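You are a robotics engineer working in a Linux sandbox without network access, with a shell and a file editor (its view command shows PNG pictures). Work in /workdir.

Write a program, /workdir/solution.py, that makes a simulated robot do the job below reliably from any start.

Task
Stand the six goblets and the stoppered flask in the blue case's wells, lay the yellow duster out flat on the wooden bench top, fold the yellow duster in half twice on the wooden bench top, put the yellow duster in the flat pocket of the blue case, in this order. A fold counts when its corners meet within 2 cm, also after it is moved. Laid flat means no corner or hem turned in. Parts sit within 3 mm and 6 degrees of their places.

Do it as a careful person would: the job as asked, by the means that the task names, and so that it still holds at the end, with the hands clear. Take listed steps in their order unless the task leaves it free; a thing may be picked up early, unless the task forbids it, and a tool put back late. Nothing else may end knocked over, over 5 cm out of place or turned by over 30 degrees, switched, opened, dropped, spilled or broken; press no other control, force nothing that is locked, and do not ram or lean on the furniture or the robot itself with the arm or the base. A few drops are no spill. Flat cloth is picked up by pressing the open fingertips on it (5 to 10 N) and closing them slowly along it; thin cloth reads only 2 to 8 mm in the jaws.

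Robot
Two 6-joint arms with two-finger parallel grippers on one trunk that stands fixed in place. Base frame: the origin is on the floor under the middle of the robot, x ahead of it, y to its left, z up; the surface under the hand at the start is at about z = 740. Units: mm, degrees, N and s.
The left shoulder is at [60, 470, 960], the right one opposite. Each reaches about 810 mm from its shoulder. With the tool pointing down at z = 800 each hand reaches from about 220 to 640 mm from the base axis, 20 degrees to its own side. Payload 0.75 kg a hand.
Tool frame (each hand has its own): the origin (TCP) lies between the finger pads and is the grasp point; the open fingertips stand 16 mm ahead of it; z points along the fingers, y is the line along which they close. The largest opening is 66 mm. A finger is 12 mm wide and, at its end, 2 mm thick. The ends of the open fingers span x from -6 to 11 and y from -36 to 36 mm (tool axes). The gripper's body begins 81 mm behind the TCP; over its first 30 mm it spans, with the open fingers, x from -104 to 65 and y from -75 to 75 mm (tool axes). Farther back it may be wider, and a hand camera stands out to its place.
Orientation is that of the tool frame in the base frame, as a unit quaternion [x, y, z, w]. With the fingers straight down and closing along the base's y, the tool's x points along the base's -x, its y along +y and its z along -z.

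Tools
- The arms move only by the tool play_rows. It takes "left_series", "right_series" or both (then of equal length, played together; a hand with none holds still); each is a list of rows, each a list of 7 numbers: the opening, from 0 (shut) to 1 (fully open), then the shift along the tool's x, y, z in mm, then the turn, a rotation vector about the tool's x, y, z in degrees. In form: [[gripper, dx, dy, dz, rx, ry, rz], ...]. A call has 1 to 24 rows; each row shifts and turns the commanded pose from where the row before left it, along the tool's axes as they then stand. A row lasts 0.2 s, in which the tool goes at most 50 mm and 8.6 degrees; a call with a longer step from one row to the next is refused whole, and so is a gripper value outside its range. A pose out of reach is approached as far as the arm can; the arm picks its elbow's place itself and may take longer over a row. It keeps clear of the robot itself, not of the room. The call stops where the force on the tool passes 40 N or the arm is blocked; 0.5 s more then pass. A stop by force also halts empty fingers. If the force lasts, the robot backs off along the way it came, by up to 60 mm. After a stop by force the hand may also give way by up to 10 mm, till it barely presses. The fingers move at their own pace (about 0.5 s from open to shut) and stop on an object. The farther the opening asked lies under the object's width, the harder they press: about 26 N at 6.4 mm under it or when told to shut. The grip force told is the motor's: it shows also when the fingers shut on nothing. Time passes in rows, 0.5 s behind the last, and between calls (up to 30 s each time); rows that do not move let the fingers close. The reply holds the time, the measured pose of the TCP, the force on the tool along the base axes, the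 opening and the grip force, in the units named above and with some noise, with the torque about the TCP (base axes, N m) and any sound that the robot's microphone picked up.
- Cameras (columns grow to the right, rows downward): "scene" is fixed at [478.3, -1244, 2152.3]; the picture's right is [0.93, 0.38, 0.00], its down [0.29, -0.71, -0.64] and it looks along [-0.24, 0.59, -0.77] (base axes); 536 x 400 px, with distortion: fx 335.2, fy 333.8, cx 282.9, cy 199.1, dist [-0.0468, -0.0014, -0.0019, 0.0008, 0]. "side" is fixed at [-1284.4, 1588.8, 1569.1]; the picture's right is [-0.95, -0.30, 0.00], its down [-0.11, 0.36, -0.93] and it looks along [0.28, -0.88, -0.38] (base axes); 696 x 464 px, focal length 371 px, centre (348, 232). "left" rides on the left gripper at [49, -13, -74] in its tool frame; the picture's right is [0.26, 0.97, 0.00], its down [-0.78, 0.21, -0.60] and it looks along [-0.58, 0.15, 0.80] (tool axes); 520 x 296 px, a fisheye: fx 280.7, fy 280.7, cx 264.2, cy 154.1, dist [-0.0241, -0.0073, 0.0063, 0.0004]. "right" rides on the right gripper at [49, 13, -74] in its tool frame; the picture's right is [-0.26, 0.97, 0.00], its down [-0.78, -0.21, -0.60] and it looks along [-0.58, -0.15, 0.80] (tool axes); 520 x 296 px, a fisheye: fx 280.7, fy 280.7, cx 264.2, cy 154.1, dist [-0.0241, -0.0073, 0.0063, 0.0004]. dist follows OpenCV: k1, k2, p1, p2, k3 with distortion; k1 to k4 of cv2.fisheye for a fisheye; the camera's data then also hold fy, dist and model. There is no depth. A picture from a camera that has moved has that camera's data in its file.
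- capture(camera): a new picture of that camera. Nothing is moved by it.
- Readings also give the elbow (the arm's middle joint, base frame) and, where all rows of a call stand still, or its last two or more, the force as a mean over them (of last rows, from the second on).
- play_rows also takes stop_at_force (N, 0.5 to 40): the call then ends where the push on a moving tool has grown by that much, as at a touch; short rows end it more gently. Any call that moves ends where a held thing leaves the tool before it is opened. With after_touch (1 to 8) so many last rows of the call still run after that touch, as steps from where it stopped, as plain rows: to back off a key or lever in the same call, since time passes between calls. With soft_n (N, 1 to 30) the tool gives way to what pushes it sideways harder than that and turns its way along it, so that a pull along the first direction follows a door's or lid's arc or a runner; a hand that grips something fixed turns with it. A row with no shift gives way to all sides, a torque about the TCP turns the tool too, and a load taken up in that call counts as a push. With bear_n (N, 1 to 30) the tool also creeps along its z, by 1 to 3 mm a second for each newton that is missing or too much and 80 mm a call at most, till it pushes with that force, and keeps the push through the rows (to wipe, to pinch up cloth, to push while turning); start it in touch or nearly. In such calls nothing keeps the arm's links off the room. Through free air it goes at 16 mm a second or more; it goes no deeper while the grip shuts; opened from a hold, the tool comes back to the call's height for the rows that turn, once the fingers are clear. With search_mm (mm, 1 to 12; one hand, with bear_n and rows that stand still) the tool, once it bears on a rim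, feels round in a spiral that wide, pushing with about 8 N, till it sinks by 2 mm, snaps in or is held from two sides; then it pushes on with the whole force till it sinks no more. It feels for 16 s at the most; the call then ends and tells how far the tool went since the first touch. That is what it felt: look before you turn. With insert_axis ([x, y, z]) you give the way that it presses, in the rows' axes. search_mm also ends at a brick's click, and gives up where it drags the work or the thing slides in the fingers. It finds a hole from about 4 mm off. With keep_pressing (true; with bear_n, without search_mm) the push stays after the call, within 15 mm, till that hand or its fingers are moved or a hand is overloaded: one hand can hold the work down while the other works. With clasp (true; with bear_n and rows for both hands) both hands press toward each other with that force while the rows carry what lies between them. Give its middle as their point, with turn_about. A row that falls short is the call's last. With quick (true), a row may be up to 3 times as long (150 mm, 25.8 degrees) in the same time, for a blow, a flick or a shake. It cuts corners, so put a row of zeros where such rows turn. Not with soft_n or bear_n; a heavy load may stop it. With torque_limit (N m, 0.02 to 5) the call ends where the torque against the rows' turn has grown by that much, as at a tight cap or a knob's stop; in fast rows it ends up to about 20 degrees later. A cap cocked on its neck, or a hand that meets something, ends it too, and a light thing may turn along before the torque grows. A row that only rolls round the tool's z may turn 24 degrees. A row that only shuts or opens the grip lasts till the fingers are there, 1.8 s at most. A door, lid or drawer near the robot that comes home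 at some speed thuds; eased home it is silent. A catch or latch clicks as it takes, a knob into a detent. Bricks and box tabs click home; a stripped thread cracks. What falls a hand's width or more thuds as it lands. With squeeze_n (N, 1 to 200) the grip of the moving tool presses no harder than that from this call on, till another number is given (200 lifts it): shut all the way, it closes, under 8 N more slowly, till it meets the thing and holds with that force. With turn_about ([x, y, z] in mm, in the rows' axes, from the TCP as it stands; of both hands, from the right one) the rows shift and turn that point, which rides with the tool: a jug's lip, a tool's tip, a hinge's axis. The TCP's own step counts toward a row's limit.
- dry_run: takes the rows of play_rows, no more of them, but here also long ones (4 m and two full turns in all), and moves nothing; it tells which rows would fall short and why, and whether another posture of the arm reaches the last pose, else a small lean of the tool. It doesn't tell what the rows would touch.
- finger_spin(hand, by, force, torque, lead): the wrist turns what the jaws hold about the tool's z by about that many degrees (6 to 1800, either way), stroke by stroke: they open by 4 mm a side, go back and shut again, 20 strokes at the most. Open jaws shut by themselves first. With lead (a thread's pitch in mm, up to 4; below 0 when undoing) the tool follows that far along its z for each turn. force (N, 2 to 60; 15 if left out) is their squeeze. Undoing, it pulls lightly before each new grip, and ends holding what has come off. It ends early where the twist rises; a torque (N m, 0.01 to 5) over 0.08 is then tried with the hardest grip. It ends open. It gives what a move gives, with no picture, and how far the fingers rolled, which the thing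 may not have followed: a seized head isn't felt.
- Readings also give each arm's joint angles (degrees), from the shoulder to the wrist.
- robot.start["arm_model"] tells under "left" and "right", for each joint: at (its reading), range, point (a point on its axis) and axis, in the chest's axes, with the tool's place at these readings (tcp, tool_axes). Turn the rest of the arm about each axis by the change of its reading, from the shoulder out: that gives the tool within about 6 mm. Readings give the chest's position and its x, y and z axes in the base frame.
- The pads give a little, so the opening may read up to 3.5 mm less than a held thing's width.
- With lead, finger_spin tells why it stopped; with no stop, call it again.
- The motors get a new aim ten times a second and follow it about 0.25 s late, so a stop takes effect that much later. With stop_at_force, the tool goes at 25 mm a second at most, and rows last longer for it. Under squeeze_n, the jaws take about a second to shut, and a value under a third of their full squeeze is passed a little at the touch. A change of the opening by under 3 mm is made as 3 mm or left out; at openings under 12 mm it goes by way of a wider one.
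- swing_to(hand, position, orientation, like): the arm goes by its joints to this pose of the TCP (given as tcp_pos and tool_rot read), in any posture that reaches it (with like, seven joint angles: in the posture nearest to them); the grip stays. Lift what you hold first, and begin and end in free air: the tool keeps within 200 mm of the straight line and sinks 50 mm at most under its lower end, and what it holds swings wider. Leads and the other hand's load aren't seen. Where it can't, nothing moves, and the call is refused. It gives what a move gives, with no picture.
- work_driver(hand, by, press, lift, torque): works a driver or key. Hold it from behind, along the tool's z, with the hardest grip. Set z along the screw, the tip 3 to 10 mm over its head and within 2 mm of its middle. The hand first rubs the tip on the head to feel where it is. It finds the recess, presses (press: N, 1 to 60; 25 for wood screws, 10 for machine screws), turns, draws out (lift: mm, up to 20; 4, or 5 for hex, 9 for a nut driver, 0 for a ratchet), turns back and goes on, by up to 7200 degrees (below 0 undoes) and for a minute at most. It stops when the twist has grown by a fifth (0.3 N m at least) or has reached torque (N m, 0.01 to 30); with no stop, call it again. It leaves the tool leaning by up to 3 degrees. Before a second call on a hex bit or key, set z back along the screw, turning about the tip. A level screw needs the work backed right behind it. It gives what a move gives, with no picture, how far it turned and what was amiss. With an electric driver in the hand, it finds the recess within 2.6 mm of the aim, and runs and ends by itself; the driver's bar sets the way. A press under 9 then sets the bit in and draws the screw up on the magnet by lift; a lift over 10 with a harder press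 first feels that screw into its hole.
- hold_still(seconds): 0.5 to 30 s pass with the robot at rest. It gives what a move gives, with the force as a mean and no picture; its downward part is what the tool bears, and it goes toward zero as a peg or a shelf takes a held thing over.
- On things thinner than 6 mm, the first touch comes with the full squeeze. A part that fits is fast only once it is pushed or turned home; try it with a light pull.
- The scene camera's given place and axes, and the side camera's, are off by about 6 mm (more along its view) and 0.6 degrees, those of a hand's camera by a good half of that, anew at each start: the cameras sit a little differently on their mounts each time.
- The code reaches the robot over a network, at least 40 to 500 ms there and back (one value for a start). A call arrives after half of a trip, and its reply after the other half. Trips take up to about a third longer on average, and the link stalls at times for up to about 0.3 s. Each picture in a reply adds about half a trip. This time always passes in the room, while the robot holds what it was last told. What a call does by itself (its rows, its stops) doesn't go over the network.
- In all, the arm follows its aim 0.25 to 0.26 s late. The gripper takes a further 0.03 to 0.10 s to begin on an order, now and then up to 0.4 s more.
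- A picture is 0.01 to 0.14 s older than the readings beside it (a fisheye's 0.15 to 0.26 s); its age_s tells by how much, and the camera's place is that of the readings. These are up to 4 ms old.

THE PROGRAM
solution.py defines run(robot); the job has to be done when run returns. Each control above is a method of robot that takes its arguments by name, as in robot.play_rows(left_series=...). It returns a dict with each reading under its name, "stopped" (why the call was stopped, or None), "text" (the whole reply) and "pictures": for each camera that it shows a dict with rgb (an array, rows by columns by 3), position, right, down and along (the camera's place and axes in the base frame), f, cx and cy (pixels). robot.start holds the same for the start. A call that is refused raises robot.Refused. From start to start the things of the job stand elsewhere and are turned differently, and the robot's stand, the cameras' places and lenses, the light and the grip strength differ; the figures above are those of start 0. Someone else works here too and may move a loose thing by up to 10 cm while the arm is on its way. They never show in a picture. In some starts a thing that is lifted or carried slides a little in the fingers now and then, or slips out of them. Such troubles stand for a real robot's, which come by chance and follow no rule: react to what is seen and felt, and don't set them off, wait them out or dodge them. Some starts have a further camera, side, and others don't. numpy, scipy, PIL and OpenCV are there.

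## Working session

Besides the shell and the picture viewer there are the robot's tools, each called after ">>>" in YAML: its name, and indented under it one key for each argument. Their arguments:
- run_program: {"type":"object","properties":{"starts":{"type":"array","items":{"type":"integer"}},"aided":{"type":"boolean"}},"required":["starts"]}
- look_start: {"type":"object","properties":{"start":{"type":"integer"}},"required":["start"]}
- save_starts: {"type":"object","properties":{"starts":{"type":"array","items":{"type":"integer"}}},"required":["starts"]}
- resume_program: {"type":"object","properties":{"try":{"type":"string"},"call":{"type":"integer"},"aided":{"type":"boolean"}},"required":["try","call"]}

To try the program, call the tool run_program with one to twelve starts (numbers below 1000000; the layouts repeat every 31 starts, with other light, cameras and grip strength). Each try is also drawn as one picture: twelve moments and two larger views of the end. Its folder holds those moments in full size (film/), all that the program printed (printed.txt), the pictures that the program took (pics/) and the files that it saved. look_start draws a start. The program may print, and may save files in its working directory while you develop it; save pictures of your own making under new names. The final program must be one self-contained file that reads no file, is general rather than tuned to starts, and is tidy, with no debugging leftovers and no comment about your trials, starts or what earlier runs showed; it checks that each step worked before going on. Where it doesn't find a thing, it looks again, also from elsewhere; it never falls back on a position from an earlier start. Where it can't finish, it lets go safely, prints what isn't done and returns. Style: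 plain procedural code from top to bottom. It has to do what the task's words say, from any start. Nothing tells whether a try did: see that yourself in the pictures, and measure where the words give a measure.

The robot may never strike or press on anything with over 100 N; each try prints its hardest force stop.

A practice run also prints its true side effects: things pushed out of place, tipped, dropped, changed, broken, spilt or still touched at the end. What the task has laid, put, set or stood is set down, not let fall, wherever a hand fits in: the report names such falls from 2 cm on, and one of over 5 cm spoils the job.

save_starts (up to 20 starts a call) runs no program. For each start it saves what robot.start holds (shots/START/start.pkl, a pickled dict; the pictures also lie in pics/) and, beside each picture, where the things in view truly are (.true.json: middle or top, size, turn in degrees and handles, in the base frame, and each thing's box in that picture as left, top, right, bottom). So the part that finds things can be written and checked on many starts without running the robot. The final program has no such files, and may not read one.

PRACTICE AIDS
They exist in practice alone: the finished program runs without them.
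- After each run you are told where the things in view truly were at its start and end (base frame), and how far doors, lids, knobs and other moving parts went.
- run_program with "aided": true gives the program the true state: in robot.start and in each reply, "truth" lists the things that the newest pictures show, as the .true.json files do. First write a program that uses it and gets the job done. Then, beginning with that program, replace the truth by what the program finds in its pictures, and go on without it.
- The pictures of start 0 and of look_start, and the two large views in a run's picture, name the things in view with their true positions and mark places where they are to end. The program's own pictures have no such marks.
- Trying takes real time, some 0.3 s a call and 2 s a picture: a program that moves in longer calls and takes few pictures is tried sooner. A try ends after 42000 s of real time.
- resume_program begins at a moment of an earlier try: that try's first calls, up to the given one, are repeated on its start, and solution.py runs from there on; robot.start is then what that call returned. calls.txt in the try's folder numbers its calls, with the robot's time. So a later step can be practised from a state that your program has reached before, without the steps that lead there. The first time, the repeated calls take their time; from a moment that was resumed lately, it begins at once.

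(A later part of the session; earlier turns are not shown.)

```bash
cd /workdir && sed -n '/^def iron/,/^def [a-z_]*(.*):$/p' src/f_flat.py | head -80; sed -n '/^def lies_flat/,/^$/p' src/*.py; sed -n '/^def drag/,/^def slide/p' src/e_cloth.py; sed -n '/^def slide(/,/^$/p' src/*.py
```

```text
def iron(shape):
    """Draw the duster along the bench, away from whatever is tucked under, till it lies flat or gets no better."""
    areas, pulls = [], []
    while shape is not None and shape["area"] > 0.62 * DUSTER ** 2 and not lies_flat(shape, min(0.4 * len(areas), 2)):
        areas.append(shape["area"])
        if len(areas) > 14 or len(areas) > 7 and max(areas[-7:]) < max(areas[:-7]) + 400:
            break
        middle, way, depth, end = tuck_of(shape, len(areas))
        if end > -35 and sum(way @ pulled > 0.75 and areas[-1] < area + 1000 for pulled, area in pulls) > 1:
            scrape(shape, way, end)
            pulls, middle = [], free_middle()
        else:
            stroke = -np.clip(2.2 * depth + 25, 70, 165) * way
            low = (BENCH_EDGE - 10, board_side() + 15) - shape["outline"].min(0)
            high = (680, board_side() + 570) - shape["outline"].max(0)
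            shift = np.clip(stroke, low, high)
            if shift @ unit(stroke) < min(0.7 * length(stroke), 70):       # too near the bench's edge or the board
                shift = np.clip(-1.2 * stroke, low, high)
            pulls.append((way, areas[-1]))
            slide(shape, shift, 0)
            middle = middle + shift
        shape = survey(box_round(middle, 340))
        dev_report("ironed")  #DEV
    return shape


def find_duster():
def lies_flat(shape, slack=0.0):
    """Whether the outline is a full square, with no corner or hem missing."""
    frame = frame_of(shape)
    hollow = max(cv2.pointPolygonTest(frame.astype(np.float32), tuple(point), True) for point in shape["outline"][::4])
    dev_print("flat?", round(shape["area"]), "sides", sides_of(frame).round(), "dents", dents_of(shape, frame).round(1), "hollow", round(hollow, 1), "doubt", shape["doubtful"].sum())  #DEV
    return (shape["area"] > 0.955 * DUSTER ** 2 - 150 * slack and sides_of(frame).min() > DUSTER - 11 - slack / 2
            and max(dents_of(shape, frame).max(), hollow) < 7.5 + slack)

def drag(spot, shift, swivel=0.0, opening=56.0, across=False, back=0.0, force=3):
    """Press the left fingertips on the cloth and draw it along the bench, turning it by `swivel`, and then `back` from the robot."""
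    yaw = nearest_yaw("left", spot, (90 if across else heading(shift)) - swivel / 2)
    T, end = pinch_pose("left", spot, yaw), pinch_pose("left", spot + shift, yaw + swivel)
    if T is None or end is None:
        return False
    if go("left", raised("left", T, 45), grip=opening) or move("left", T, speed=14):
        raise Trouble("the way to the duster is not free")
    press = downward(T, force)
    trace("left", [T] * 5 + line(T, end, n=int(min(max(length(shift) / 10, abs(swivel) / 4) + 1, 17))), rest=1, **press)
    dev_print("drag", np.round(spot), np.round(shift), round(swivel), "miss", gap(tool("left"), end).round(1), ARM["left"]["force"])  #DEV
    miss = gap(end, tool("left")) * (1, 1, 0, 0, 0, 1)
    if length(miss[:2]) > 5:
        trace("left", line(tool("left"), nudged(tool("left"), 0.7 * miss), n=3), rest=1, **press)
        dev_print(" then", gap(tool("left"), end).round(1), ARM["left"]["force"])  #DEV
    if back:
        trace("left", line(tool("left"), shifted(tool("left"), (back, 0, 0)), n=int(back / 10) + 1), rest=1, **press)
    move("left", raised("left", tool("left"), 45), speed=16)
    anchor("left")
    return True


def slide(shape, shift, swivel):
def slide(shape, shift, swivel):
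    """Shift and turn the flat duster, pulling it where it follows by itself."""
    middle, way = shape["middle"], unit(shift)
    aside = np.clip(107 ** 2 * np.radians(swivel) / max(length(shift), 1), -85, 85) * np.array([way[1], -way[0]])
    for ahead, share in product((135, 110, 85, 65, 45, 25, 0), (1, 0.6, 0.2)):
        arm = ahead * way + share * aside
        moved = shift + turn(2, swivel)[:2, :2] @ arm - arm
        if (depth_in(shape, middle + arm) > 36 and min(0, moved[0]) + (middle + arm)[0] > BENCH_EDGE + 25
                and drag(middle + arm, moved, swivel)):
            return
```

```bash
cd /workdir && sed -n 300,348p src/h_set.py; sed -n 508,612p src/h_set.py; cat src/i_run.py
```

```text
def look_closely(thing, planned, at, others):
    """Look at a thing from just before the pose `at`; returns its pose, or None if it is not there."""
    kind = thing["kind"]
    ARM["right"]["grip"] = opening_for(thing, planned)
    travel(backed_off(at), rods_about(others + [thing]))
    play({"right": still_rows("right", 1)})
    if thing.get("place") == "mouth":
        return thing["T"]
    view = snap("right")
    eye = view["T"][:3, 3]
    leave_out([view], [other for other in others if length(other["T"][:3, 3] - eye) < length(thing["T"][:3, 3] - eye)])
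    T, share = fit_thing([view], kind, thing["T"], (5, 5, 1, 0.5, 0.5, 0.5) if on_end(thing["T"]) else LOOSE, 6.0)
    if kind == "stopper" and "place" not in thing or kind == "goblet" and not on_end(thing["T"]):
        anew = fit_resting([view], kind, carry(thing["T"], SEEN_AT[kind] * UP), 7.0)
        T, share = anew if anew[1] > share + (0.2 if thing.get("examined") else 0.08) else (T, share + 0.08)
    if "place" in thing:
        T, share = max((T, share), fit_thing([view], kind, thing["T"], (4, 4, 3, 8, 8, 1), 6.0), key=lambda fit: fit[1])
    dev_print("take", kind, T is not None and gap(T, thing["T"]).round(1), round(share, 2)); view["things"] = [dict(kind=kind, T=T)] * (T is not None); view["tag"] = "take"  #DEV
    return tidied(T) if share > (0.2 if kind == "flask" and thing.get("examined") else 0.4) else None


def take(kind, T, at, planned):
    """Close the fingers at `at` on the thing at T; returns the pose of the tool in its frame, or None."""
    why = move("right", at, speed=12, rest=1)
    if length(gap(tool("right"), at)[:3]) > 1.5 and not why:
        why = move("right", at, rest=1)
    dev_print(" at", gap(tool("right"), at).round(1))  #DEV
    if why or length(gap(tool("right"), at)[:3]) > 5:
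        return None
    held = inverse(tool("right")) @ T
    held[1, 3] -= carry(held, hold_of(kind, planned)[0][0] * UP)[1]
    set_grip("right", 0)
    dev_print(" shut", ARM["right"]["width"], gap(tool("right"), at).round(1))  #DEV
    grip = inverse(held)
    return pose([0, 0, 0], turn(2, heading(planned[:2, 1]) - heading(grip[:2, 1]))) @ grip if holding() else None


def holding():
    return ARM["right"]["width"] > 12


def firmly_held(load):
    """Whether the held thing lies well on the pads, so that the fingers can press it down."""
    heights, pad = HOLDS[load["kind"]][:2]
    return length(carry(load["grip"], np.array(pad, float)) - heights[0] * UP) < 6 and load["grip"][2, 2] < -0.55




def back_off():
    """Draw the right hand out from what it has put down or missed."""
    T = tool("right")
    move("right", backed_off(T) if reachable("right", backed_off(T)) else raised("right", T, 50), speed=14)


def transfer(thing, planned, at, goal, place, others):
    """Take a thing and put it down at its goal. Returns the things anew if it lay otherwise than planned."""
    kind, load, in_mouth = thing["kind"], {}, thing.get("place") == "mouth"
    if not (on_end(thing["T"]) or thing.get("examined")) and (kind != "goblet" or lies_in_case(thing)):
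        return others + examine(kind, thing["T"], others)
    WORLD["in vain"].append(at)
    T = look_closely(thing, planned, at, others)
    if T is None:
        WORLD["misses"].append(middle_of(kind, thing["T"]))
        return None
    if T[:3, 2] @ thing["T"][:3, 2] < 0.97:
        return others + [dict(thing, T=T, share=1.0)]
    if on_end(T) or in_mouth:
        grip = take(kind, T, shifted(at, T[:3, 3] - thing["T"][:3, 3]), planned)
    else:
        lower, nearer = REGRIPS[WORLD["escapes"].count(kind) % len(REGRIPS)]
        grip = take(kind, T, shifted(T @ planned, -lower * UP - nearer * T[:3, 2]), planned)
        WORLD["escapes"] += [kind] * (grip is None)
    if grip is not None and in_mouth:
        press_home(T, goal)
    elif grip is not None:
        WORLD["seated"] = [filled for filled in WORLD["seated"] if filled not in (place, thing.get("place"))]
        load.update(kind=kind, grip=grip)
        try:
            put_down(load, goal, place, others)
        except Trouble as trouble:
            dev_print("trouble", trouble)  #DEV
            tell("The %s did not go into its place: %s." % (kind, trouble))
        if load and holding():
            WORLD["in vain"].append(goal @ planned)
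            set_aside(load, others)
        if load and holding():
            raise Trouble("the %s in the right hand cannot be put down" % kind)
    if grip is None or load:
        set_grip("right", opening_for(thing, planned))
    back_off()
    return None


def roll_free(thing, others):
    """Roll a fallen goblet that no grip suits away from what it lies against, with the shut fingertips at its stem."""
    T, rods, ways = tidied(thing["T"]), rods_about(others), []
    for side, yaw, tilt in product((1, -1), (0, 180), (-10, 0, 10)):
        R = aimed(heading(T[:3, 2]) + yaw, tilt)
        first, last = (pose(carry(T, [-2, side * y, 17]) - R @ FINGERTIP, R) for y in (-8, 20))
        bowl = carry(T, [[0, side * y, height] for y in (28, 45) for height in (0, 60)])
        room = min(min(clearance("right", P, 0, rods) for P in (first, last)), 4)
        ways.append((ease(first) + ease(last) + room + min(case_distance(bowl).min(), room_for(bowl, rods)), room, first, last))
    merit, room, first, last = max(ways, key=lambda way: way[0])
    dev_print("roll free", T[:3, 3].round(), round(merit, 1), round(room, 1), (last - first)[:3, 3].round())  #DEV
    if merit > -5 and room > -2:
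        set_grip("right", 0)
        travel(shifted(first, 40 * UP), rods_about(others + [thing]))
        for P in (first, last, shifted(last, 50 * UP)):
            move("right", P, speed=6, rest=1)


def free_fallen(things):
    """Roll free a fallen goblet, if there is one."""
    for thing in things:
        others = [other for other in things if other is not thing]
        if thing["kind"] == "goblet" and not on_end(thing["T"]):
            for found in [thing] if thing.get("examined") else examine("goblet", thing["T"], others):
                return roll_free(found, others)


def stand_set():
    """Stand the goblets and the flask in their wells and the stopper in the flask."""
    things, searches = survey_set(), 0
    for _ in range(90):
        dev_mark("set%d" % _)  #DEV
        if sum(bool(thing.get("home")) for thing in things) == len(PLACES) + 1:
            dev_print("SET DONE")  #DEV
            return
        if WORLD["seated"].count("mouth") > 4 or any(thing.get("place") == "mouth" and thing["T"][2, 2] < 0 for thing in things):
            raise Trouble("the stopper is jammed in the flask")
        job = next_job(things)
        if job and not searches and job[0]["kind"] != "goblet" and "goblet" in missing_from(things):
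            job = None           # the missing goblet might lie in the way
        searches += job is None
        WORLD["daring"] = min(2 * searches, 6)       # so much less room is then asked for round a fallen thing
        if searches > 6:
            break
        try:
            if job is None:
                free_fallen(things)
                things = survey_set(SET_VIEWS + MORE_VIEWS[::(-1) ** searches], tuple(SHAPES))
            else:
                things = transfer(*job) or survey_set()
        except Trouble as trouble:
            dev_print("trouble", trouble)  #DEV
            if ARM["right"]["grip"] == 0 and holding():
                raise
            things = survey_set()
    raise Trouble("not all of the goblets, the flask and its stopper could be found and reached")


# ---------------------------------------------------------------- the job

def get_ready(robot):
    """Let each arm learn its errors from the case, with the other one out of its way."""
    wake_up(robot)
    for hand in ("right", "left"):
        park(OTHER[hand])
        calibrate(hand)
    park("left")


def let_go_safely():
    """Set down whatever is still held, and take both hands clear."""
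    if ARM["right"]["grip"] == 0 and holding():
        lower_by_touch()
    put_duster_down()


def run(robot):
    undone = ["the goblets and the stoppered flask are not all in their wells", "the duster is not folded and in the pocket"]
    try:
        get_ready(robot)
        stand_set()
        undone.pop(0)
        tell("The goblets and the stoppered flask stand in their wells.")
        see_to_duster()
        tell("The job is done.")
    except Trouble as trouble:
        tell("Stopped, because %s. Not done: %s." % (trouble, "; ".join(undone)))
        dev_print("STOPPED", trouble)  #DEV
    except (ArithmeticError, LookupError, TypeError, ValueError, cv2.error, robot.Refused) as error:
        tell("Stopped by something unforeseen (%r). Not done: %s." % (error, "; ".join(undone)))
        dev_print("STOPPED", traceback.format_exc())  #DEV
    try:
        let_go_safely()
    except Trouble as trouble:
        tell("The hands are not both clear: %s." % trouble)
        dev_print("NOT CLEAR", trouble)  #DEV
```

```bash
cd /workdir && ls runs | tail -24; grep -n "take\|gap\|miss\|escape" runs/104_start219/log.txt | head -50; nproc
```

```text
103_start212
103_start213
103_start214
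103_start215
103_start216
103_start217
103_start218
103_start219
103_start220
103_start221
103_start222
103_start223
104_start126
104_start130
104_start202
104_start204
104_start208
104_start209
104_start211
104_start218
104_start219
104_start222
104_start223
104_start3
63:[41 62s] take goblet [-2.1  2.9 -1.   0.2 -0.1 -0. ] 0.58
131:[77 136s] take goblet [-2.4 -0.1 -1.7  0.2  0.  -0. ] 0.77
185:[99 176s] take goblet [-1.9  3.7  0.2  0.   0.1  0. ] 0.85
227:[121 213s] take goblet [-2.2  0.4  0.6  0.   0.  -0. ] 0.77
276:[142 248s] take goblet [-1.  -0.3  1.2 -0.4 -0.3  0. ] 0.86
317:[164 284s] take goblet [-1.   0.4  1.3  0.1 -0.2  0. ] 0.82
371:[186 320s] take goblet [-1.3  2.   1.5  0.1 -0.3  0. ] 0.84
417:[208 360s] take flask [-3.  -1.2  0.6  0.  -0.1  0. ] 0.71
476:[240 418s] take stopper [-0.5 -3.3 -2.  -5.1 -1.6  1.6] 0.78
721:[361 707s] take stopper [-0.9 -0.3 -1.5  0.   0.6 -0.7] 0.66
769:[387 749s] take stopper [-2.7 -0.1 -1.2  0.   1.1  1.2] 0.69
815:[413 791s] take stopper [-1.5 -1.2 -1.5 -0.   2.3 -0.6] 0.7
862:[439 834s] take stopper [ 0.6 -0.3 -2.2  0.   2.1  0.6] 0.67
2
```

```bash
cd /workdir && grep -n -A4 "take stopper" runs/104_start219/log.txt | cut -c1-220; sed -n 455,500p runs/104_start219/log.txt | cut -c1-200; tail -12 runs/104_start219/log.txt | cut -c1-200; sed -n 1,22p src/h_set.py
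```

```text
476:[240 418s] take stopper [-0.5 -3.3 -2.  -5.1 -1.6  1.6] 0.78
477-[242 421s]  at [-2.8 -2.  -2.  -0.   0.6  0.3]
478-[243 422s]  shut 0.0 [-1.5 -0.5  1.3 -0.3  0.5  0.3]
479-[245 425s] travel at 807 sag 0 rows 1 17 2
480-[247 429s] case 80 fits 92 moved [-5.8 -4.9 -0.6] camera [-0.   0.   0.3  0.   0.  -0. ]
--
721:[361 707s] take stopper [-0.9 -0.3 -1.5  0.   0.6 -0.7] 0.66
722-[363 710s]  at [ 4.6  3.6  3.6  0.2 -0.9 -0.1]
723-[365 713s] travel at 824 sag 0 rows 1 15 2
724-[367 716s] case 131 fits 88 moved [-5.7 -4.7 -0.6] camera [ 0.   0.1  0.1  0.  -0.   0. ]
725-[369 719s] case 132 fits 119 moved [-5.7 -4.7 -0.6] camera [-0.  -0.   0.2  0.  -0.  -0. ]
--
769:[387 749s] take stopper [-2.7 -0.1 -1.2  0.   1.1  1.2] 0.69
770-[389 752s]  at [ 7.9  3.7  8.9  0.4 -1.4 -0.4]
771-[391 755s] travel at 822 sag 0 rows 1 23 2
772-[393 760s] case 139 fits 91 moved [-5.8 -4.8 -0.6] camera [-0.   0.   0.1  0.   0.   0. ]
773-[395 762s] case 140 fits 116 moved [-5.7 -4.8 -0.6] camera [-0.2 -0.2  0.2  0.   0.  -0. ]
--
815:[413 791s] take stopper [-1.5 -1.2 -1.5 -0.   2.3 -0.6] 0.7
816-[415 795s]  at [ 4.8  4.   6.2  0.4 -1.  -0.1]
817-[417 797s] travel at 825 sag 0 rows 1 15 2
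818-[419 801s] case 147 fits 87 moved [-5.7 -4.4 -0.6] camera [-0.  -0.   0.1  0.   0.  -0. ]
819-[421 803s] case 148 fits 123 moved [-5.7 -4.4 -0.6] camera [-0.2 -0.2  0.4  0.   0.  -0. ]
--
862:[439 834s] take stopper [ 0.6 -0.3 -2.2  0.   2.1  0.6] 0.67
863-[441 837s]  at [ 1.1  1.2  4.6  0.3 -0.1  0.3]
864-[442 838s]  shut 20.5 [ 1.4  2.6  4.7  0.2 -0.3  0.2]
865-[442 838s] travel at 815 sag 20 rows 4 43 2
866-[445 849s] held [ 1.2 -0.8 -0.2 -0.2  1.4  0. ] 0.83
[225 389s]   flask [ 496. -191.  855.] [ 498.  -190.2  752. ] 0.06
[225 389s]   resting stopper [ 562. -323.  760.] [ 566.2 -327.2  752.4] [0.25, -0.86, -0.45] 0.59
[225 389s]   resting stopper [ 560. -253.  760.] [ 561.8 -255.9  773.8] [0.0, 0.0, 1.0] 0.33
[225 389s]   resting stopper [ 576. -271.  760.] [ 561.8 -255.9  773.8] [0.0, 0.0, 1.0] 0.33
[225 389s]   resting stopper [ 602. -299.  760.] [ 593.7 -307.7  763. ] [0.69, 0.72, -0.09] 0.24
[225 389s]   resting stopper [ 606. -205.  760.] [ 613.9 -201.5  762.3] [-0.58, 0.81, 0.01] 0.23
[225 389s]   resting stopper [ 286. -191.  760.] [ 282.  -194.6  763.9] [0.54, -0.75, 0.39] 0.28
[225 389s]   resting stopper [ 606. -255.  760.] [ 614.1 -245.6  762. ] [-0.27, -0.82, -0.5] 0.24
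[226 395s] MARK set8 call 226
[226 395s] plan 1.7 ['stopper', (array([ 569., -338.,  758.]), -74, 41), (array([552., -21., 890.]), -12, 75)]
[226 395s] travel at 854 sag 0 rows 1 12 2
[229 400s] case 76 fits 0 moved [-5.9 -4.7 -0.6] camera [0. 0. 0. 0. 0. 0.]
[229 400s] travel at 852 sag 0 rows 1 8 2
[232 403s] case 77 fits 0 moved [-5.9 -4.7 -0.6] camera [0. 0. 0. 0. 0. 0.]
[232 403s] travel at 852 sag 0 rows 1 8 2
[235 407s] case 78 fits 15 moved [-5.9 -4.7 -0.6] camera [0. 0. 0. 0. 0. 0.]
[235 407s]   stray stopper [ 566. -326.  753.] (array([ 566., -327.,  752.]), 114, -76) 0.64
[236 409s] MARK set9 call 236
[236 409s] plan 3.0 ['stopper', (array([ 569., -338.,  757.]), -76, 44), (array([553., -21., 891.]), -12, 70)]
[236 409s] travel at 806 sag 0 rows 1 15 2
[240 418s]   resting stopper [ 566. -327.  752.] [ 565.9 -330.9  750.7] [0.23, -0.89, -0.4] 0.59
[240 418s] take stopper [-0.5 -3.3 -2.  -5.1 -1.6  1.6] 0.78
[242 421s]  at [-2.8 -2.  -2.  -0.   0.6  0.3]
[243 422s]  shut 0.0 [-1.5 -0.5  1.3 -0.3  0.5  0.3]
[245 425s] travel at 807 sag 0 rows 1 17 2
[247 429s] case 80 fits 92 moved [-5.8 -4.9 -0.6] camera [-0.   0.   0.3  0.   0.  -0. ]
[249 431s] case 81 fits 115 moved [-5.8 -4.8 -0.6] camera [-0.2 -0.3  0.3 -0.  -0.   0. ]
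[251 434s] case 82 fits 112 moved [-5.8 -4.7 -0.6] camera [ 0.2 -0.4 -0.4 -0.2 -0.   0. ]
[253 436s] case 83 fits 75 moved [-5.8 -4.7 -0.6] camera [-0.2 -0.1 -0.2 -0.   0.   0. ]
[253 436s]   place (118, 72) 0.50/0.27 [-1.3 -0.5 -0.7 -1.1  0.3 -0. ] 1.4,1
[253 436s]   place (60, 72) 0.49/0.29 [-1.5 -0.6 -0.6 -2.2  1.8 -0. ] 1.6,3
[253 436s]   place (60, 24) 0.52/0.16 [-2.7 -3.1 -0.4 -3.6  3.8 -0. ] 4.1,5
[253 436s]   place (118, -72) 0.56/0.44 [-1.4 -0.3 -0.4  1.4  5.9  0. ] 1.5,6
[253 436s]   place (60, -24) 0.48/0.25 [-3.7 -2.8 -0.7 -4.   4.9 -0. ] 4.7,6
[253 436s]   place (60, -72) 0.49/0.35 [-2.1 -0.4 -0.9 -1.3  4.5  0. ] 2.1,5
[253 436s]   place (118, 0) 0.64/0.21 [ 0.2 -0.3  0.  -1.1  1.9  0. ] 0.4,2
[253 436s]   place mouth 0.28/0.22 [-0.7  0.7  0.   3.9 -3.9  0. ] 1.0,6
[253 436s]   goblet [ 312. -447.  808.] [ 313.6 -454.6  740. ] 0.12
[253 436s]   goblet [ 256. -447.  808.] [ 250.  -445.4  740. ] 0.12
[253 436s]   goblet [ 544. -247.  808.] [ 543.9 -242.8  752. ] 0.11
[253 436s]   goblet [ 250. -425.  808.] [ 245.9 -427.9  740. ] 0.14
[253 436s]   goblet [ 314. -447.  810.] [ 318.2 -454.   800. ] 0.17
[253 436s]   goblet [ 254. -447.  810.] [ 253.  -444.4  800. ] 0.14
[253 436s]   goblet [ 252. -421.  810.] [ 247.9 -415.4  800. ] 0.15
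[253 436s]   goblet [ 546. -245.  810.] [ 546.7 -244.8  812. ] 0.14
[253 436s]   flask [ 514. -271.  855.] [ 513.5 -270.2  752. ] 0.17
[436 828s] plan -13.4 ['stopper', (array([ 540., -323.,  765.]), -181, 8), (array([550., -23., 887.]), 0, 95)]
[436 828s] travel at 825 sag 0 rows 1 17 2
[439 834s]   resting stopper [ 544. -323.  754.] [ 543.1 -323.6  750.2] [-1.0, 0.01, 0.06] 0.63
[439 834s] take stopper [ 0.6 -0.3 -2.2  0.   2.1  0.6] 0.67
[441 837s]  at [ 1.1  1.2  4.6  0.3 -0.1  0.3]
[442 838s]  shut 20.5 [ 1.4  2.6  4.7  0.2 -0.3  0.2]
[442 838s] travel at 815 sag 20 rows 4 43 2
[445 849s] held [ 1.2 -0.8 -0.2 -0.2  1.4  0. ] 0.83
[445 849s]  flask [0. 0. 0. 0. 0. 0.] 0.0
[447 851s] held [ 0.7 -0.3  0.5 -0.4  0.   0. ] 0.89
[447 851s] File "solution.py", line 3377, in run | File "solution.py", line 3479, in main | File "solution.py", line 3200, in stand_set | File "solution.py", line 3136, in transfer | File "solution.py
[447 851s] real time 1132 MB 150 cpu 227


# ---------------------------------------------------------------- moving the goblets, the flask and its stopper

# For each kind: heights at which it is held, the point of the fingers that holds it, the opening before and after.
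# A fallen flask is held by its neck or its belly.
HOLDS = dict(goblet=((47, 52), (3, 0, 0), 54, 42), flask=((104,), (3, 0, 2), 50, 38), stopper=((20.5,), (4, 0, 11), 42, 32),
             neck=((87,), (3, 0, 6), 50, 38), belly=((40,), (3, 0, 4), FULL, FULL))
RODS = dict(goblet=[(0, 60, 17)], flask=[(0, 66, 25.5), (66, 107, 12.5)], stopper=[(0, 24, 11), (24, 39, 6)])
# A thing's way down to its place: aside, above, lean. The low edge of its foot enters a well first and finds the wall.
STRAIGHT = [(0, height, 0) for height in (26, 20, 15, 11, 8, 5, 2, 0, -2)]
WAYS_IN = dict(
    goblet=[(4.5, 30, 16), (4.5, 23, 16), (4.5, 17, 16), (4.5, 13, 16), (4.5, 10.5, 16), (3, 9.5, 16), (1, 8.5, 16),
            (-1, 7, 16), (-1.5, 5, 13), (-1, 3, 9), (-0.5, 1.5, 5), (0, -0.5, 2), (0, -2, 0)],
    flask=[(4, 30, 9), (4, 23, 9), (4, 17, 9), (4, 13, 9), (4, 10.5, 9), (2.5, 9.5, 9), (1, 9, 9),
           (-0.5, 8, 8), (-1.5, 6.5, 6), (-1, 4.5, 3), (-0.5, 2, 1), (0, 0, 0), (0, -2, 0)],
    stopper=STRAIGHT)
ANY_TURN = range(-180, 180, 12)
# Each time that a lying thing escapes the fingers, they next take it so much lower and nearer to its foot.
REGRIPS = [(0, 0), (3, 1), (5.5, 3), (3, 5), (4, -1)]
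```

```bash
cd /workdir && for s in 3 126 130 202 204 208 209 211 218 222 223; do echo "== $s"; grep -h "DIAG\|FOLD1\|FOLD2\|MISHAP\|TENT\|FLAT" runs/104_start$s/log.txt | cut -c1-190; done
```

```text
== 3
== 126
== 130
[122 267s] FLAT open 0.97 top 753.0 corners [[569.0, 336.0, 748.0], [297.0, 342.0, 741.0], [282.0, 76.0, 741.0], [545.0, 62.0, 741.0]] sides [272, 266, 263, 275, 387, 374] {}
[124 269s] DIAG true [387, 374] frame [397, 376] extent [388, 372] heading 132
[173 388s] DIAG true [360, 383] frame [356, 395] extent [358, 381] heading 65
[219 485s] TENT excess {'left': np.float64(13.6), 'right': np.float64(12.1)} along 6.6
[228 506s] MISHAP its halves came out unequal
[236 519s] FLAT open 0.97 top 748.0 corners [[620.0, 95.0, 745.0], [605.0, 368.0, 741.0], [337.0, 347.0, 741.0], [358.0, 80.0, 741.0]] sides [273, 269, 268, 262, 379, 379] {}
[238 521s] DIAG true [379, 379] frame [382, 390] extent [376, 378] heading 49
[267 587s] DIAG true [364, 382] frame [362, 396] extent [362, 381] heading 55
[323 707s] TENT excess {'left': np.float64(11.6), 'right': np.float64(5.5)} along 2.9
[337 740s] FOLD1 area 40074 sides [143, 281, 142, 278] dents [2, 5, 6, 2] open 0.50 corners [[421, 74, 746], [418, 348, 741], [413, 346, 741], [417, 74, 741]] APART [5, 6]
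== 202
== 204
[230 523s] FLAT open 0.97 top 748.0 corners [[402.0, 487.0, 741.0], [654.0, 383.0, 741.0], [552.0, 136.0, 743.0], [304.0, 241.0, 745.0]] sides [272, 267, 269, 264, 381, 377] {}
[232 524s] DIAG true [381, 377] frame [386, 392] extent [382, 379] heading 22
[258 582s] DIAG true [358, 381] frame [354, 397] extent [358, 384] heading 47
[314 708s] TENT excess {'left': np.float64(5.6), 'right': np.float64(8.4)} along 7.6
[327 738s] FOLD1 area 39187 sides [139, 280, 138, 280] dents [2, 1, 5, 2] open 0.50 corners [[410, 364, 741], [416, 363, 741], [418, 90, 745], [403, 103, 740]] APART [6, 20]
[372 845s] FOLD2 area 19960 sides [140, 140, 140, 142] dents [2, 2, 3, 2] open 0.27 corners [[425, 417, 745], [431, 415, 744], [433, 408, 743], [418, 421, 740]] APART [6, 7, 9, 12, 15, 20]
== 208
[134 297s] FLAT open 0.99 top 753.0 corners [[245.0, 49.0, 742.0], [511.0, 53.0, 741.0], [522.0, 323.0, 741.0], [247.0, 323.0, 741.0]] sides [266, 270, 275, 274, 390, 378] {}
[136 298s] DIAG true [390, 378] frame [398, 387] extent [391, 379] heading 134
[180 402s] DIAG true [374, 387] frame [373, 401] extent [374, 389] heading 58
[213 466s] TENT excess {'left': np.float64(6.7), 'right': np.float64(6.9)} along 11.5
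[226 495s] FOLD1 area 39796 sides [142, 283, 139, 279] dents [3, 5, 7, 3] open 0.52 corners [[411, 310, 741], [416, 35, 741], [419, 33, 742], [415, 309, 741]] APART [4, 4]
[303 668s] FOLD2 area 20386 sides [141, 141, 142, 143] dents [3, 2, 3, 2] open 0.27 corners [[420, 358, 745], [422, 353, 741], [425, 351, 742], [422, 357, 744]] APART [2, 4, 5, 7, 7, 9]
== 209
[194 373s] FLAT open 0.96 top 753.0 corners [[391.0, 448.0, 741.0], [643.0, 359.0, 743.0], [551.0, 103.0, 742.0], [300.0, 209.0, 744.0]] sides [267, 272, 272, 256, 380, 374] {}
[196 374s] DIAG true [380, 374] frame [387, 389] extent [382, 378] heading 23
[242 456s] DIAG true [384, 376] frame [392, 390] extent [384, 379] heading 49
[284 527s] TENT excess {'left': np.float64(8.7), 'right': np.float64(8.3)} along -2.9
[297 552s] FOLD1 area 39786 sides [143, 283, 138, 280] dents [0, 5, 8, 1] open 0.50 corners [[417, 404, 741], [420, 398, 745], [419, 126, 742], [414, 129, 741]] APART [6, 8]
[341 634s] FOLD2 area 20704 sides [142, 144, 141, 146] dents [5, 5, 4, 2] open 0.26 corners [[418, 456, 744], [422, 456, 742], [423, 456, 741], [418, 458, 741]] APART [1, 4, 4, 5, 5, 6]
== 211
[127 290s] FLAT open 0.97 top 748.0 corners [[270.0, 57.0, 741.0], [541.0, 74.0, 742.0], [533.0, 343.0, 741.0], [259.0, 323.0, 741.0]] sides [272, 269, 275, 266, 389, 376] {}
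[129 292s] DIAG true [389, 376] frame [399, 384] extent [389, 378] heading 138
[166 380s] DIAG true [378, 386] frame [380, 396] extent [378, 386] heading 73
[199 450s] TENT excess {'left': np.float64(6.6), 'right': np.float64(-0.8)} along 1.0
[213 485s] FOLD1 area 39793 sides [139, 281, 143, 280] dents [5, 5, 5, 3] open 0.52 corners [[407, 352, 741], [407, 78, 741], [416, 78, 741], [413, 355, 741]] APART [7, 9]
[257 585s] FOLD2 area 20237 sides [139, 141, 144, 142] dents [6, 2, 4, 2] open 0.27 corners [[415, 409, 745], [414, 401, 741], [421, 400, 742], [420, 405, 745]] APART [6, 6, 7, 8, 9, 11]
== 218
[124 235s] FLAT open 0.97 top 752.0 corners [[273.0, 76.0, 741.0], [538.0, 78.0, 741.0], [547.0, 348.0, 741.0], [271.0, 344.0, 741.0]] sides [265, 270, 276, 268, 386, 377] {}
[126 236s] DIAG true [386, 377] frame [393, 379] extent [383, 373] heading 134
[175 344s] DIAG true [363, 384] frame [358, 397] extent [361, 383] heading 65
[237 468s] TENT excess {'left': np.float64(4.7), 'right': np.float64(4.9)} along 3.8
[251 498s] FOLD1 area 39285 sides [138, 281, 144, 280] dents [13, 5, 6, 6] open 0.50 corners [[404, 359, 741], [420, 86, 741], [423, 82, 742], [411, 359, 744]] APART [5, 8]
[305 600s] FOLD2 area 20102 sides [141, 143, 144, 136] dents [4, 3, 4, 2] open 0.26 corners [[403, 414, 744], [408, 411, 741], [412, 409, 742], [409, 411, 744]] APART [3, 4, 5, 7, 7, 10]
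== 222
[352 802s] FLAT open 0.98 top 749.0 corners [[455.0, 544.0, 744.0], [619.0, 329.0, 741.0], [400.0, 170.0, 742.0], [240.0, 389.0, 741.0]] sides [271, 270, 271, 264, 378, 383] {}
[354 804s] DIAG true [378, 383] frame [385, 397] extent [379, 384] heading 172
== 223
[130 293s] FLAT open 0.97 top 747.0 corners [[507.0, 86.0, 741.0], [238.0, 95.0, 741.0], [241.0, 365.0, 741.0], [515.0, 357.0, 742.0]] sides [269, 270, 274, 271, 386, 381] {}
[132 295s] DIAG true [386, 381] frame [385, 392] extent [383, 381] heading 43
[152 343s] DIAG true [363, 389] frame [351, 404] extent [360, 388] heading 42
[193 428s] TENT excess {'left': np.float64(12.5), 'right': np.float64(0.4)} along 3.8
[202 450s] MISHAP its halves came out unequal
[225 498s] FLAT open 0.98 top 747.0 corners [[562.0, 117.0, 741.0], [301.0, 186.0, 742.0], [371.0, 451.0, 741.0], [636.0, 379.0, 742.0]] sides [269, 273, 274, 272, 384, 386] {}
[227 500s] DIAG true [384, 386] frame [383, 400] extent [382, 387] heading 29
[255 565s] DIAG true [359, 388] frame [346, 405] extent [355, 388] heading 46
[303 675s] TENT excess {'left': np.float64(13.0), 'right': np.float64(1.6)} along 3.7
[312 698s] MISHAP its halves came out unequal
[320 711s] FLAT open 0.98 top 747.0 corners [[587.0, 68.0, 741.0], [319.0, 89.0, 741.0], [337.0, 358.0, 741.0], [610.0, 343.0, 742.0]] sides [269, 269, 273, 275, 382, 386] {}
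[322 712s] DIAG true [382, 386] frame [377, 396] extent [373, 384] heading 40
[341 755s] DIAG true [364, 386] frame [354, 402] extent [359, 386] heading 39
[381 834s] TENT excess {'left': np.float64(13.4), 'right': np.float64(3.6)} along 6.1
```

```bash
cd /workdir && cat v/f4.py; python3 v/f4.py | tail -70
```

```text
import re,glob,numpy as np,ast,pickle
def C(l): return np.array(ast.literal_eval(re.search(r'corners (\[\[.*\]\])',l).group(1)),float)
rows=[]
for f in sorted(glob.glob('runs/0[789]*_start*/log.txt')+glob.glob('runs/10*_start*/log.txt')):
    cur=None
    for l in open(f):
        if 'corners [[' not in l or 'dents' not in l: continue
        for t,n in (('FOLD1','F1'),('FOLD2','F2'),('turned','TU'),('PACKED','PK')):
            if t in l:
                if n=='F1': cur=dict(name=f.split('/')[1].replace('_start',':')); rows.append(cur)
                if cur is None: continue
                c=C(l); s=ast.literal_eval(re.search(r'sides (\[.*?\])',l).group(1)); dd=ast.literal_eval(re.search(r'dents (\[.*?\])',l).group(1))
                cur[n]=dict(c=c,s=np.array(s),d=np.array(dd),a=int(re.search(r'area (\d+)',l).group(1)),m=max(np.linalg.norm(c[i]-c[j]) for i in range(4) for j in range(i)))
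rows=[r for r in rows if 'F2' in r]
pickle.dump(rows,open('v/f4.pkl','wb'))
rows.sort(key=lambda r:max(r['F2']['m'],r.get('PK',{'m':0})['m']))
for r in rows:
    a,b=r['F1'],r['F2']
    print(r['name'],'F1',a['s'][1]-280,*a['d'][1:3],'F2',*(b['s']-140),'d',b['d'][1],'TU',*(r['TU']['s'][[1,2]]-140 if 'TU' in r else ()),'|',*np.ptp(b['c'][:,:2],axis=0).astype(int),'=%d'%b['m'],'PK' in r and '%d d%d'%(r['PK']['m'],r['PK']['d'][2]) or '')
104:209 F1 3 5 8 F2 2 4 1 6 d 5 TU | 5 2 =5 
099:135 F1 0 5 8 F2 0 2 2 0 d 2 TU 2 1 | 6 5 =6 6 d3
102:72 F1 -2 1 8 F2 2 2 1 0 d 1 TU 2 2 | 7 4 =7 6 d0
094:84 F1 -1 7 6 F2 1 -1 2 1 d 4 TU 2 0 | 4 6 =7 8 d4
099:139 F1 0 4 8 F2 0 0 1 0 d 2 TU 1 0 | 3 8 =8 8 d1
102:208 F1 5 8 6 F2 0 2 3 0 d 2 TU 1 2 | 5 8 =9 7 d0
104:208 F1 3 5 7 F2 1 1 2 3 d 2 TU | 5 7 =9 
094:82 F1 4 6 5 F2 -2 2 4 1 d 5 TU 0 1 | 7 8 =9 9 d8
099:125 F1 2 5 8 F2 4 3 2 6 d 4 TU 4 2 | 8 3 =9 4 d3
080:7 F1 -4 6 4 F2 0 8 5 0 d 5 TU 3 8 | 3 9 =9 10 d4
102:66 F1 1 6 7 F2 2 1 2 1 d 3 TU 3 1 | 4 9 =10 9 d0
099:129 F1 3 8 4 F2 4 0 2 2 d 2 TU 5 0 | 6 10 =10 9 d2
104:218 F1 1 5 6 F2 1 3 4 -4 d 3 TU | 9 5 =10 
072:3 F1 0 9 4 F2 1 0 3 0 d 1 TU 2 1 | 5 8 =11 8 d2
104:211 F1 1 5 5 F2 -1 1 4 2 d 2 TU | 7 9 =11 
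082:12 F1 4 5 9 F2 3 2 2 0 d 3 TU 3 2 | 7 2 =9 11 d1
099:126 F1 3 5 7 F2 5 2 3 0 d 7 TU 6 2 | 6 11 =11 6 d1
102:130 F1 -1 7 3 F2 1 1 2 0 d 5 TU 2 -1 | 3 10 =11 8 d2
099:132 F1 0 5 8 F2 1 4 2 -1 d 2 TU 2 4 | 4 9 =12 9 d2
082:9 F1 1 8 3 F2 5 2 2 0 d 2 TU 5 2 | 9 10 =12 8 d1
099:130 F1 0 6 4 F2 1 0 1 0 d 6 TU 1 -1 | 9 10 =12 
102:208 F1 3 5 9 F2 3 1 3 3 d 2 TU 5 1 | 8 4 =13 13 d2
094:75 F1 5 7 4 F2 3 3 4 0 d 3 TU 3 3 | 4 12 =12 14 d0
102:204 F1 4 6 6 F2 1 6 -1 -1 d 4 TU | 5 14 =14 
080:13 F1 6 5 7 F2 -4 4 3 -3 d 3 TU -4 3 | 8 8 =9 14 d1
082:1 F1 8 12 7 F2 5 1 4 4 d 2 TU 4 2 | 14 11 =14 12 d1
075:1 F1 9 6 11 F2 7 8 3 -6 d 6 TU 8 9 | 12 8 =14 12 d2
082:21 F1 0 9 5 F2 11 0 0 3 d 10 TU 11 -1 | 13 9 =14 13 d8
082:5 F1 4 9 5 F2 3 6 1 -4 d 4 TU 3 3 | 8 13 =13 15 d1
080:10 F1 2 3 6 F2 5 2 6 4 d 3 TU 7 2 | 5 9 =10 16 d3
102:200 F1 6 7 10 F2 1 5 0 -1 d 4 TU 2 4 | 3 16 =16 17 d4
099:136 F1 6 6 5 F2 4 5 1 3 d 3 TU 5 5 | 4 17 =17 15 d1
080:22 F1 4 7 9 F2 -6 0 4 -2 d 4 TU -5 0 | 12 5 =12 17 d6
102:210 F1 6 6 7 F2 1 7 2 2 d 6 TU 1 9 | 5 17 =17 16 d0
102:204 F1 6 10 3 F2 1 7 1 -3 d 5 TU 2 9 | 7 16 =17 16 d1
082:8 F1 6 11 4 F2 4 4 3 -3 d 8 TU 3 3 | 9 15 =17 11 d1
094:72 F1 -3 4 6 F2 -1 9 2 4 d 6 TU | 16 16 =18 
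094:66 F1 3 11 6 F2 7 5 2 -2 d 7 TU 7 7 | 11 13 =18 13 d4
102:209 F1 4 6 3 F2 0 3 5 1 d 4 TU 1 3 | 4 7 =8 19 d1
080:0 F1 2 6 5 F2 1 1 1 2 d 3 TU 3 1 | 18 8 =19 18 d2
104:204 F1 0 1 5 F2 0 0 0 2 d 2 TU | 15 13 =20 
080:14 F1 1 1 8 F2 -1 5 3 -3 d 9 TU -1 6 | 13 13 =16 22 d9
102:211 F1 6 9 6 F2 2 8 3 0 d 4 TU 2 10 | 9 20 =22 16 d4
082:2 F1 7 14 6 F2 1 5 1 2 d 2 TU 0 5 | 17 19 =19 22 d0
080:14 F1 10 1 13 F2 5 10 1 -13 d 9 TU | 19 18 =24 
092:31 F1 7 11 6 F2 11 5 3 -1 d 9 TU | 17 18 =24 
080:4 F1 10 14 9 F2 1 10 6 0 d 10 TU 2 9 | 12 21 =24 15 d3
094:80 F1 5 11 6 F2 0 5 -4 -3 d 8 TU 1 3 | 13 14 =15 24 d5
080:19 F1 5 11 7 F2 4 4 4 7 d 3 TU 8 3 | 23 8 =23 25 d7
102:202 F1 7 13 4 F2 -10 11 8 -1 d 8 TU | 24 20 =25 
099:145 F1 1 5 7 F2 2 12 2 9 d 3 TU | 16 27 =27 
080:24 F1 14 7 19 F2 -7 15 7 6 d 15 TU | 15 26 =27 
079:14 F1 1 10 7 F2 2 13 3 -16 d 8 TU 1 14 | 9 27 =33 23 d3
094:66 F1 8 18 5 F2 -1 10 4 -9 d 7 TU | 30 21 =33 
080:7 F1 8 8 6 F2 -7 17 6 15 d 3 TU | 24 28 =36 
075:20 F1 12 6 14 F2 9 6 0 -6 d 6 TU 9 4 | 39 29 =41 53 d10
```

```bash
cd /workdir && for d in runs/103_start*; do echo "== $d $(tail -1 $d/calls.txt | cut -c1-60)"; cut -c1-110 $d/printed.txt | uniq -c | tail -22; done 2>/dev/null | cut -c1-130 | head -190
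```

```text
== runs/103_start212 1499 3050.3 s play_rows
      1   360 s: The goblets and the stoppered flask stand in their wells.
      1   367 s: The duster covers 27 % of its size and is taken up.
      1  1299 s: The duster is begun again: no two neighbouring corners were found.
      1  1326 s: The duster covers 22 % of its size and is taken up.
      1  2107 s: The duster lies flat.
      1  2255 s: The duster is begun again: the duster does not lie as it should.
      1  2278 s: The duster covers 41 % of its size and is taken up.
      1  2675 s: The duster lies flat.
      1  2733 s: The duster is begun again: its halves came out unequal.
      1  2792 s: The duster lies flat.
      1  3046 s: The job is done.
== runs/103_start213 597 1315.3 s play_rows
      1   530 s: The goblets and the stoppered flask stand in their wells.
      1   539 s: The duster covers 28 % of its size and is taken up.
      1   949 s: The duster lies flat.
      1  1310 s: The job is done.
== runs/103_start214 1913 4035.1 s play_rows
      1   467 s: The goblets and the stoppered flask stand in their wells.
      1   474 s: The duster covers 29 % of its size and is taken up.
      1  1303 s: The duster is begun again: no two neighbouring corners were found.
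      1  1327 s: The duster covers 34 % of its size and is taken up.
      1  2057 s: The duster is begun again: no two neighbouring corners were found.
      1  2081 s: The duster covers 21 % of its size and is taken up.
      1  2370 s: The duster lies flat.
      1  2449 s: The duster is begun again: its halves came out unequal.
      1  2478 s: The duster lies flat.
      1  2559 s: The duster is begun again: its halves came out unequal.
      1  2643 s: The duster lies flat.
      1  2843 s: The duster is begun again: the corners do not meet after the second fold.
      1  2861 s: The duster covers 27 % of its size and is taken up.
      1  3720 s: The duster lies flat.
      1  4031 s: The job is done.
== runs/103_start215 859 1930.6 s play_rows
      1   477 s: The goblets and the stoppered flask stand in their wells.
      1   496 s: The duster covers 24 % of its size and is taken up.
      1  1194 s: The duster is begun again: no two neighbouring corners were found.
      1  1226 s: The duster covers 26 % of its size and is taken up.
      1  1623 s: The duster lies flat.
      1  1926 s: The job is done.
== runs/103_start216 1221 2730.2 s play_rows
      1   485 s: The goblets and the stoppered flask stand in their wells.
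      1   494 s: The duster covers 24 % of its size and is taken up.
      1  1095 s: The duster covers 96 % of its size and is taken up.
      1  1422 s: The duster lies flat.
      1  1741 s: The duster is begun again: it does not lie neatly in the pocket.
      1  1756 s: The duster covers 28 % of its size and is taken up.
      1  2443 s: The duster lies flat.
      1  2726 s: The job is done.
== runs/103_start217 567 1162.8 s play_rows
      1   388 s: The goblets and the stoppered flask stand in their wells.
      1   396 s: The duster covers 25 % of its size and is taken up.
      1   887 s: The duster lies flat.
      1  1159 s: The job is done.
== runs/103_start218 1549 3177.7 s play_rows
      1   370 s: The goblets and the stoppered flask stand in their wells.
      1   376 s: The duster covers 28 % of its size and is taken up.
      1   570 s: The duster lies flat.
      1   658 s: The duster is begun again: the corners do not meet after the first fold.
      1   668 s: The duster covers 49 % of its size and is taken up.
      1   845 s: The duster covers 62 % of its size and is taken up.
      1  1237 s: The duster lies flat.
      1  1323 s: The duster is begun again: its halves came out unequal.
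      1  1389 s: The duster lies flat.
      1  1466 s: The duster is begun again: its halves came out unequal.
      1  1494 s: The duster lies flat.
      1  1568 s: The duster is begun again: its halves came out unequal.
      1  1596 s: The duster lies flat.
      1  1680 s: The duster is begun again: the corners do not meet after the first fold.
      1  1690 s: The duster covers 53 % of its size and is taken up.
      1  2421 s: The duster lies flat.
      1  2509 s: The duster is begun again: the corners do not meet after the first fold.
      1  2519 s: The duster covers 51 % of its size and is taken up.
      1  2903 s: The duster lies flat.
      1  3174 s: The job is done.
== runs/103_start219 694 1234.2 s play_rows
      1  1226 s: Stopped, because not all of the goblets, the flask and its stopper could be found and reached. Not do
== runs/103_start220 510 994.6 s play_rows
      1   353 s: The goblets and the stoppered flask stand in their wells.
      1   362 s: The duster covers 29 % of its size and is taken up.
      1   714 s: The duster lies flat.
      1   991 s: The job is done.
== runs/103_start221 1357 2800.7 s play_rows
      1   626 s: The goblets and the stoppered flask stand in their wells.
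      1   641 s: The duster covers 27 % of its size and is taken up.
      1  1317 s: The duster lies flat.
      1  1406 s: The duster is begun again: its halves came out unequal.
      1  1437 s: The duster lies flat.
      1  1523 s: The duster is begun again: its halves came out unequal.
      1  1860 s: The duster lies flat.
      1  1946 s: The duster is begun again: its halves came out unequal.
      1  2200 s: The duster lies flat.
      1  2288 s: The duster is begun again: its halves came out unequal.
      1  2486 s: The duster lies flat.
      1  2797 s: The job is done.
== runs/103_start222 1793 4266.1 s play_rows
      1   420 s: The goblets and the stoppered flask stand in their wells.
      1   430 s: The duster covers 26 % of its size and is taken up.
      1   877 s: The duster lies flat.
      1  1201 s: The duster is begun again: it does not lie neatly in the pocket.
      1  1248 s: The duster covers 20 % of its size and is taken up.
      1  1535 s: The duster lies flat.
      1  1742 s: The duster is begun again: the corners do not meet after the second fold.
      1  1765 s: The duster covers 28 % of its size and is taken up.
      1  2427 s: The duster lies flat.
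      1  2511 s: The duster is begun again: its halves came out unequal.
      1  2768 s: The duster lies flat.
      1  2861 s: The duster is begun again: its halves came out unequal.
      1  2991 s: The duster lies flat.
      1  3213 s: The duster is begun again: a corner has flopped over in the second fold.
      1  3232 s: The duster covers 27 % of its size and is taken up.
      1  3495 s: The duster lies flat.
      1  3580 s: The duster is begun again: its halves came out unequal.
      1  3898 s: The duster lies flat.
      1  4261 s: The job is done.
== runs/103_start223 481 1086.9 s play_rows
      1   435 s: The goblets and the stoppered flask stand in their wells.
      1   443 s: The duster covers 24 % of its size and is taken up.
      1   736 s: The duster lies flat.
      1  1082 s: The job is done.
```

```bash
cd /workdir && cat > v/f5.py <<'E'
import re,glob,numpy as np,ast
rows=[]
for f in sorted(glob.glob('runs/0[89]*_start*/log.txt')+glob.glob('runs/10[0-3]_start*/log.txt')):
    cur=None
    for l in open(f):
        if ' FLAT open' in l:
            s=ast.literal_eval(re.search(r'sides (\[.*?\])',l).group(1)); cur=dict(n=f.split('/')[1],d=s[4]-s[5],s=s,out='?'); rows.append(cur)
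        elif cur is None: continue
        elif 'halves came out unequal' in l and 'MISHAP' in l: cur['out']='unequal'; cur=None
        elif 'FOLD1' in l and 'APART' in l:
            s=ast.literal_eval(re.search(r'sides (\[.*?\])',l).group(1)); dd=ast.literal_eval(re.search(r'dents (\[.*?\])',l).group(1))
            cur['ap']=max(ast.literal_eval(re.search(r'APART (\[.*?\])',l).group(1)))
            cur['out']='ok' if s[1]<=289 and max(dd[1:3])<=10 and max(s[0],s[2])<=145 else 'rej'; 
        elif 'FOLD2' in l and 'APART' in l:
            cur['f2']=max(ast.literal_eval(re.search(r'APART (\[.*?\])',l).group(1))); cur=None
for lo,hi in ((-40,-8),(-8,-3),(-3,3),(3,6),(6,8),(8,11),(11,14),(14,50)):
    r=[x for x in rows if lo<=x['d']<hi]
    print(lo,hi,len(r),{k:sum(x['out']==k for x in r) for k in ('ok','rej','unequal','?')},'ap',[x['ap'] for x in r if x['out']=='ok'],'f2',[x['f2'] for x in r if x['out']=='ok' and 'f2' in x])
E
python3 v/f5.py; grep -n "^BENCH_EDGE\|^PINCH_OPENING\|^DUSTER" src/*.py; sed -n '/^def board_side/,/^$/p;/^def pinch_pose/,/^def gather/p' src/e_cloth.py
```

```text
-40 -8 0 {'ok': 0, 'rej': 0, 'unequal': 0, '?': 0} ap [] f2 []
-8 -3 2 {'ok': 1, 'rej': 0, 'unequal': 1, '?': 0} ap [4] f2 [10]
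-3 3 34 {'ok': 10, 'rej': 2, 'unequal': 2, '?': 20} ap [6, 11, 7, 4, 9, 4, 6, 9, 6, 5] f2 [10, 9, 15, 19, 9, 8, 12, 13, 14, 13]
3 6 20 {'ok': 5, 'rej': 5, 'unequal': 5, '?': 5} ap [7, 7, 6, 5, 8] f2 [16, 10, 9, 16]
6 8 13 {'ok': 8, 'rej': 2, 'unequal': 3, '?': 0} ap [7, 6, 23, 8, 6, 6, 6, 8] f2 [10, 6, 27, 12, 8, 17, 10, 7]
8 11 36 {'ok': 2, 'rej': 3, 'unequal': 7, '?': 24} ap [10, 9] f2 [9, 12]
11 14 21 {'ok': 7, 'rej': 6, 'unequal': 6, '?': 2} ap [14, 11, 6, 15, 9, 12, 11] f2 [13, 38, 13, 22]
14 50 19 {'ok': 5, 'rej': 6, 'unequal': 8, '?': 0} ap [11, 10, 12, 11, 11] f2 [13, 13, 17, 18, 9]
src/a_core.py:11:BENCH_EDGE = 232.0               # x of the bench's near edge
src/e_cloth.py:5:DUSTER = 278.0                   # length of its sides
src/e_cloth.py:6:PINCH_OPENING = 36.0
def board_side():
    """How far to the left the board reaches."""
    return float(carry(WORLD["board"], [[-165, 107, 0], [165, 107, 0]])[:, 1].max())

def pinch_pose(hand, spot, yaw, tilt=0.0):
    """The pose for a pinch, on the bench or in the pocket, if the arm reaches it and keeps clear there."""
    packed = np.all(np.abs(pocket_places(spot)) < POCKET_SIZE / 2)
    T = tips_at(hand, spot, POCKET + 8 - BENCH if packed else 4, yaw, tilt)
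    if T is None or T[2, 2] > -0.7 or clearance(hand, shifted(T, (4 if packed else -4) * UP), PINCH_OPENING) < 7 - WORLD["daring"]:
        return None
    return T


def downward(T, force):
    return dict(bear_n=force, insert_axis=(T[:3, :3].T @ -UP).tolist())


def press_on(hand, T):
    """Set the open fingertips on the cloth and keep them pressing there."""
    far = length(tool(hand)[:2, 3] - T[:2, 3]) > 60
    if (far and go(hand, raised(hand, T, np.clip(tool(hand)[2, 3] - T[2, 3], 60, 170)), grip=PINCH_OPENING)
            or go(hand, raised(hand, T, 40), grip=PINCH_OPENING) or move(hand, T, speed=14)):
        raise Trouble("the way to the duster is not free")
    play({hand: still_rows(hand, 6)}, keep_pressing=True, **downward(T, 6))
    dev_print("pinch", hand, carry(T, FINGERTIP).round(), "yaw", round(yaw_of(hand)), "tilt", round(np.degrees(np.arccos(-T[2, 2]))), "down", gap(tool(hand), T).round(1), ARM[hand]["force"])  #DEV


def gather(hand, T):
```

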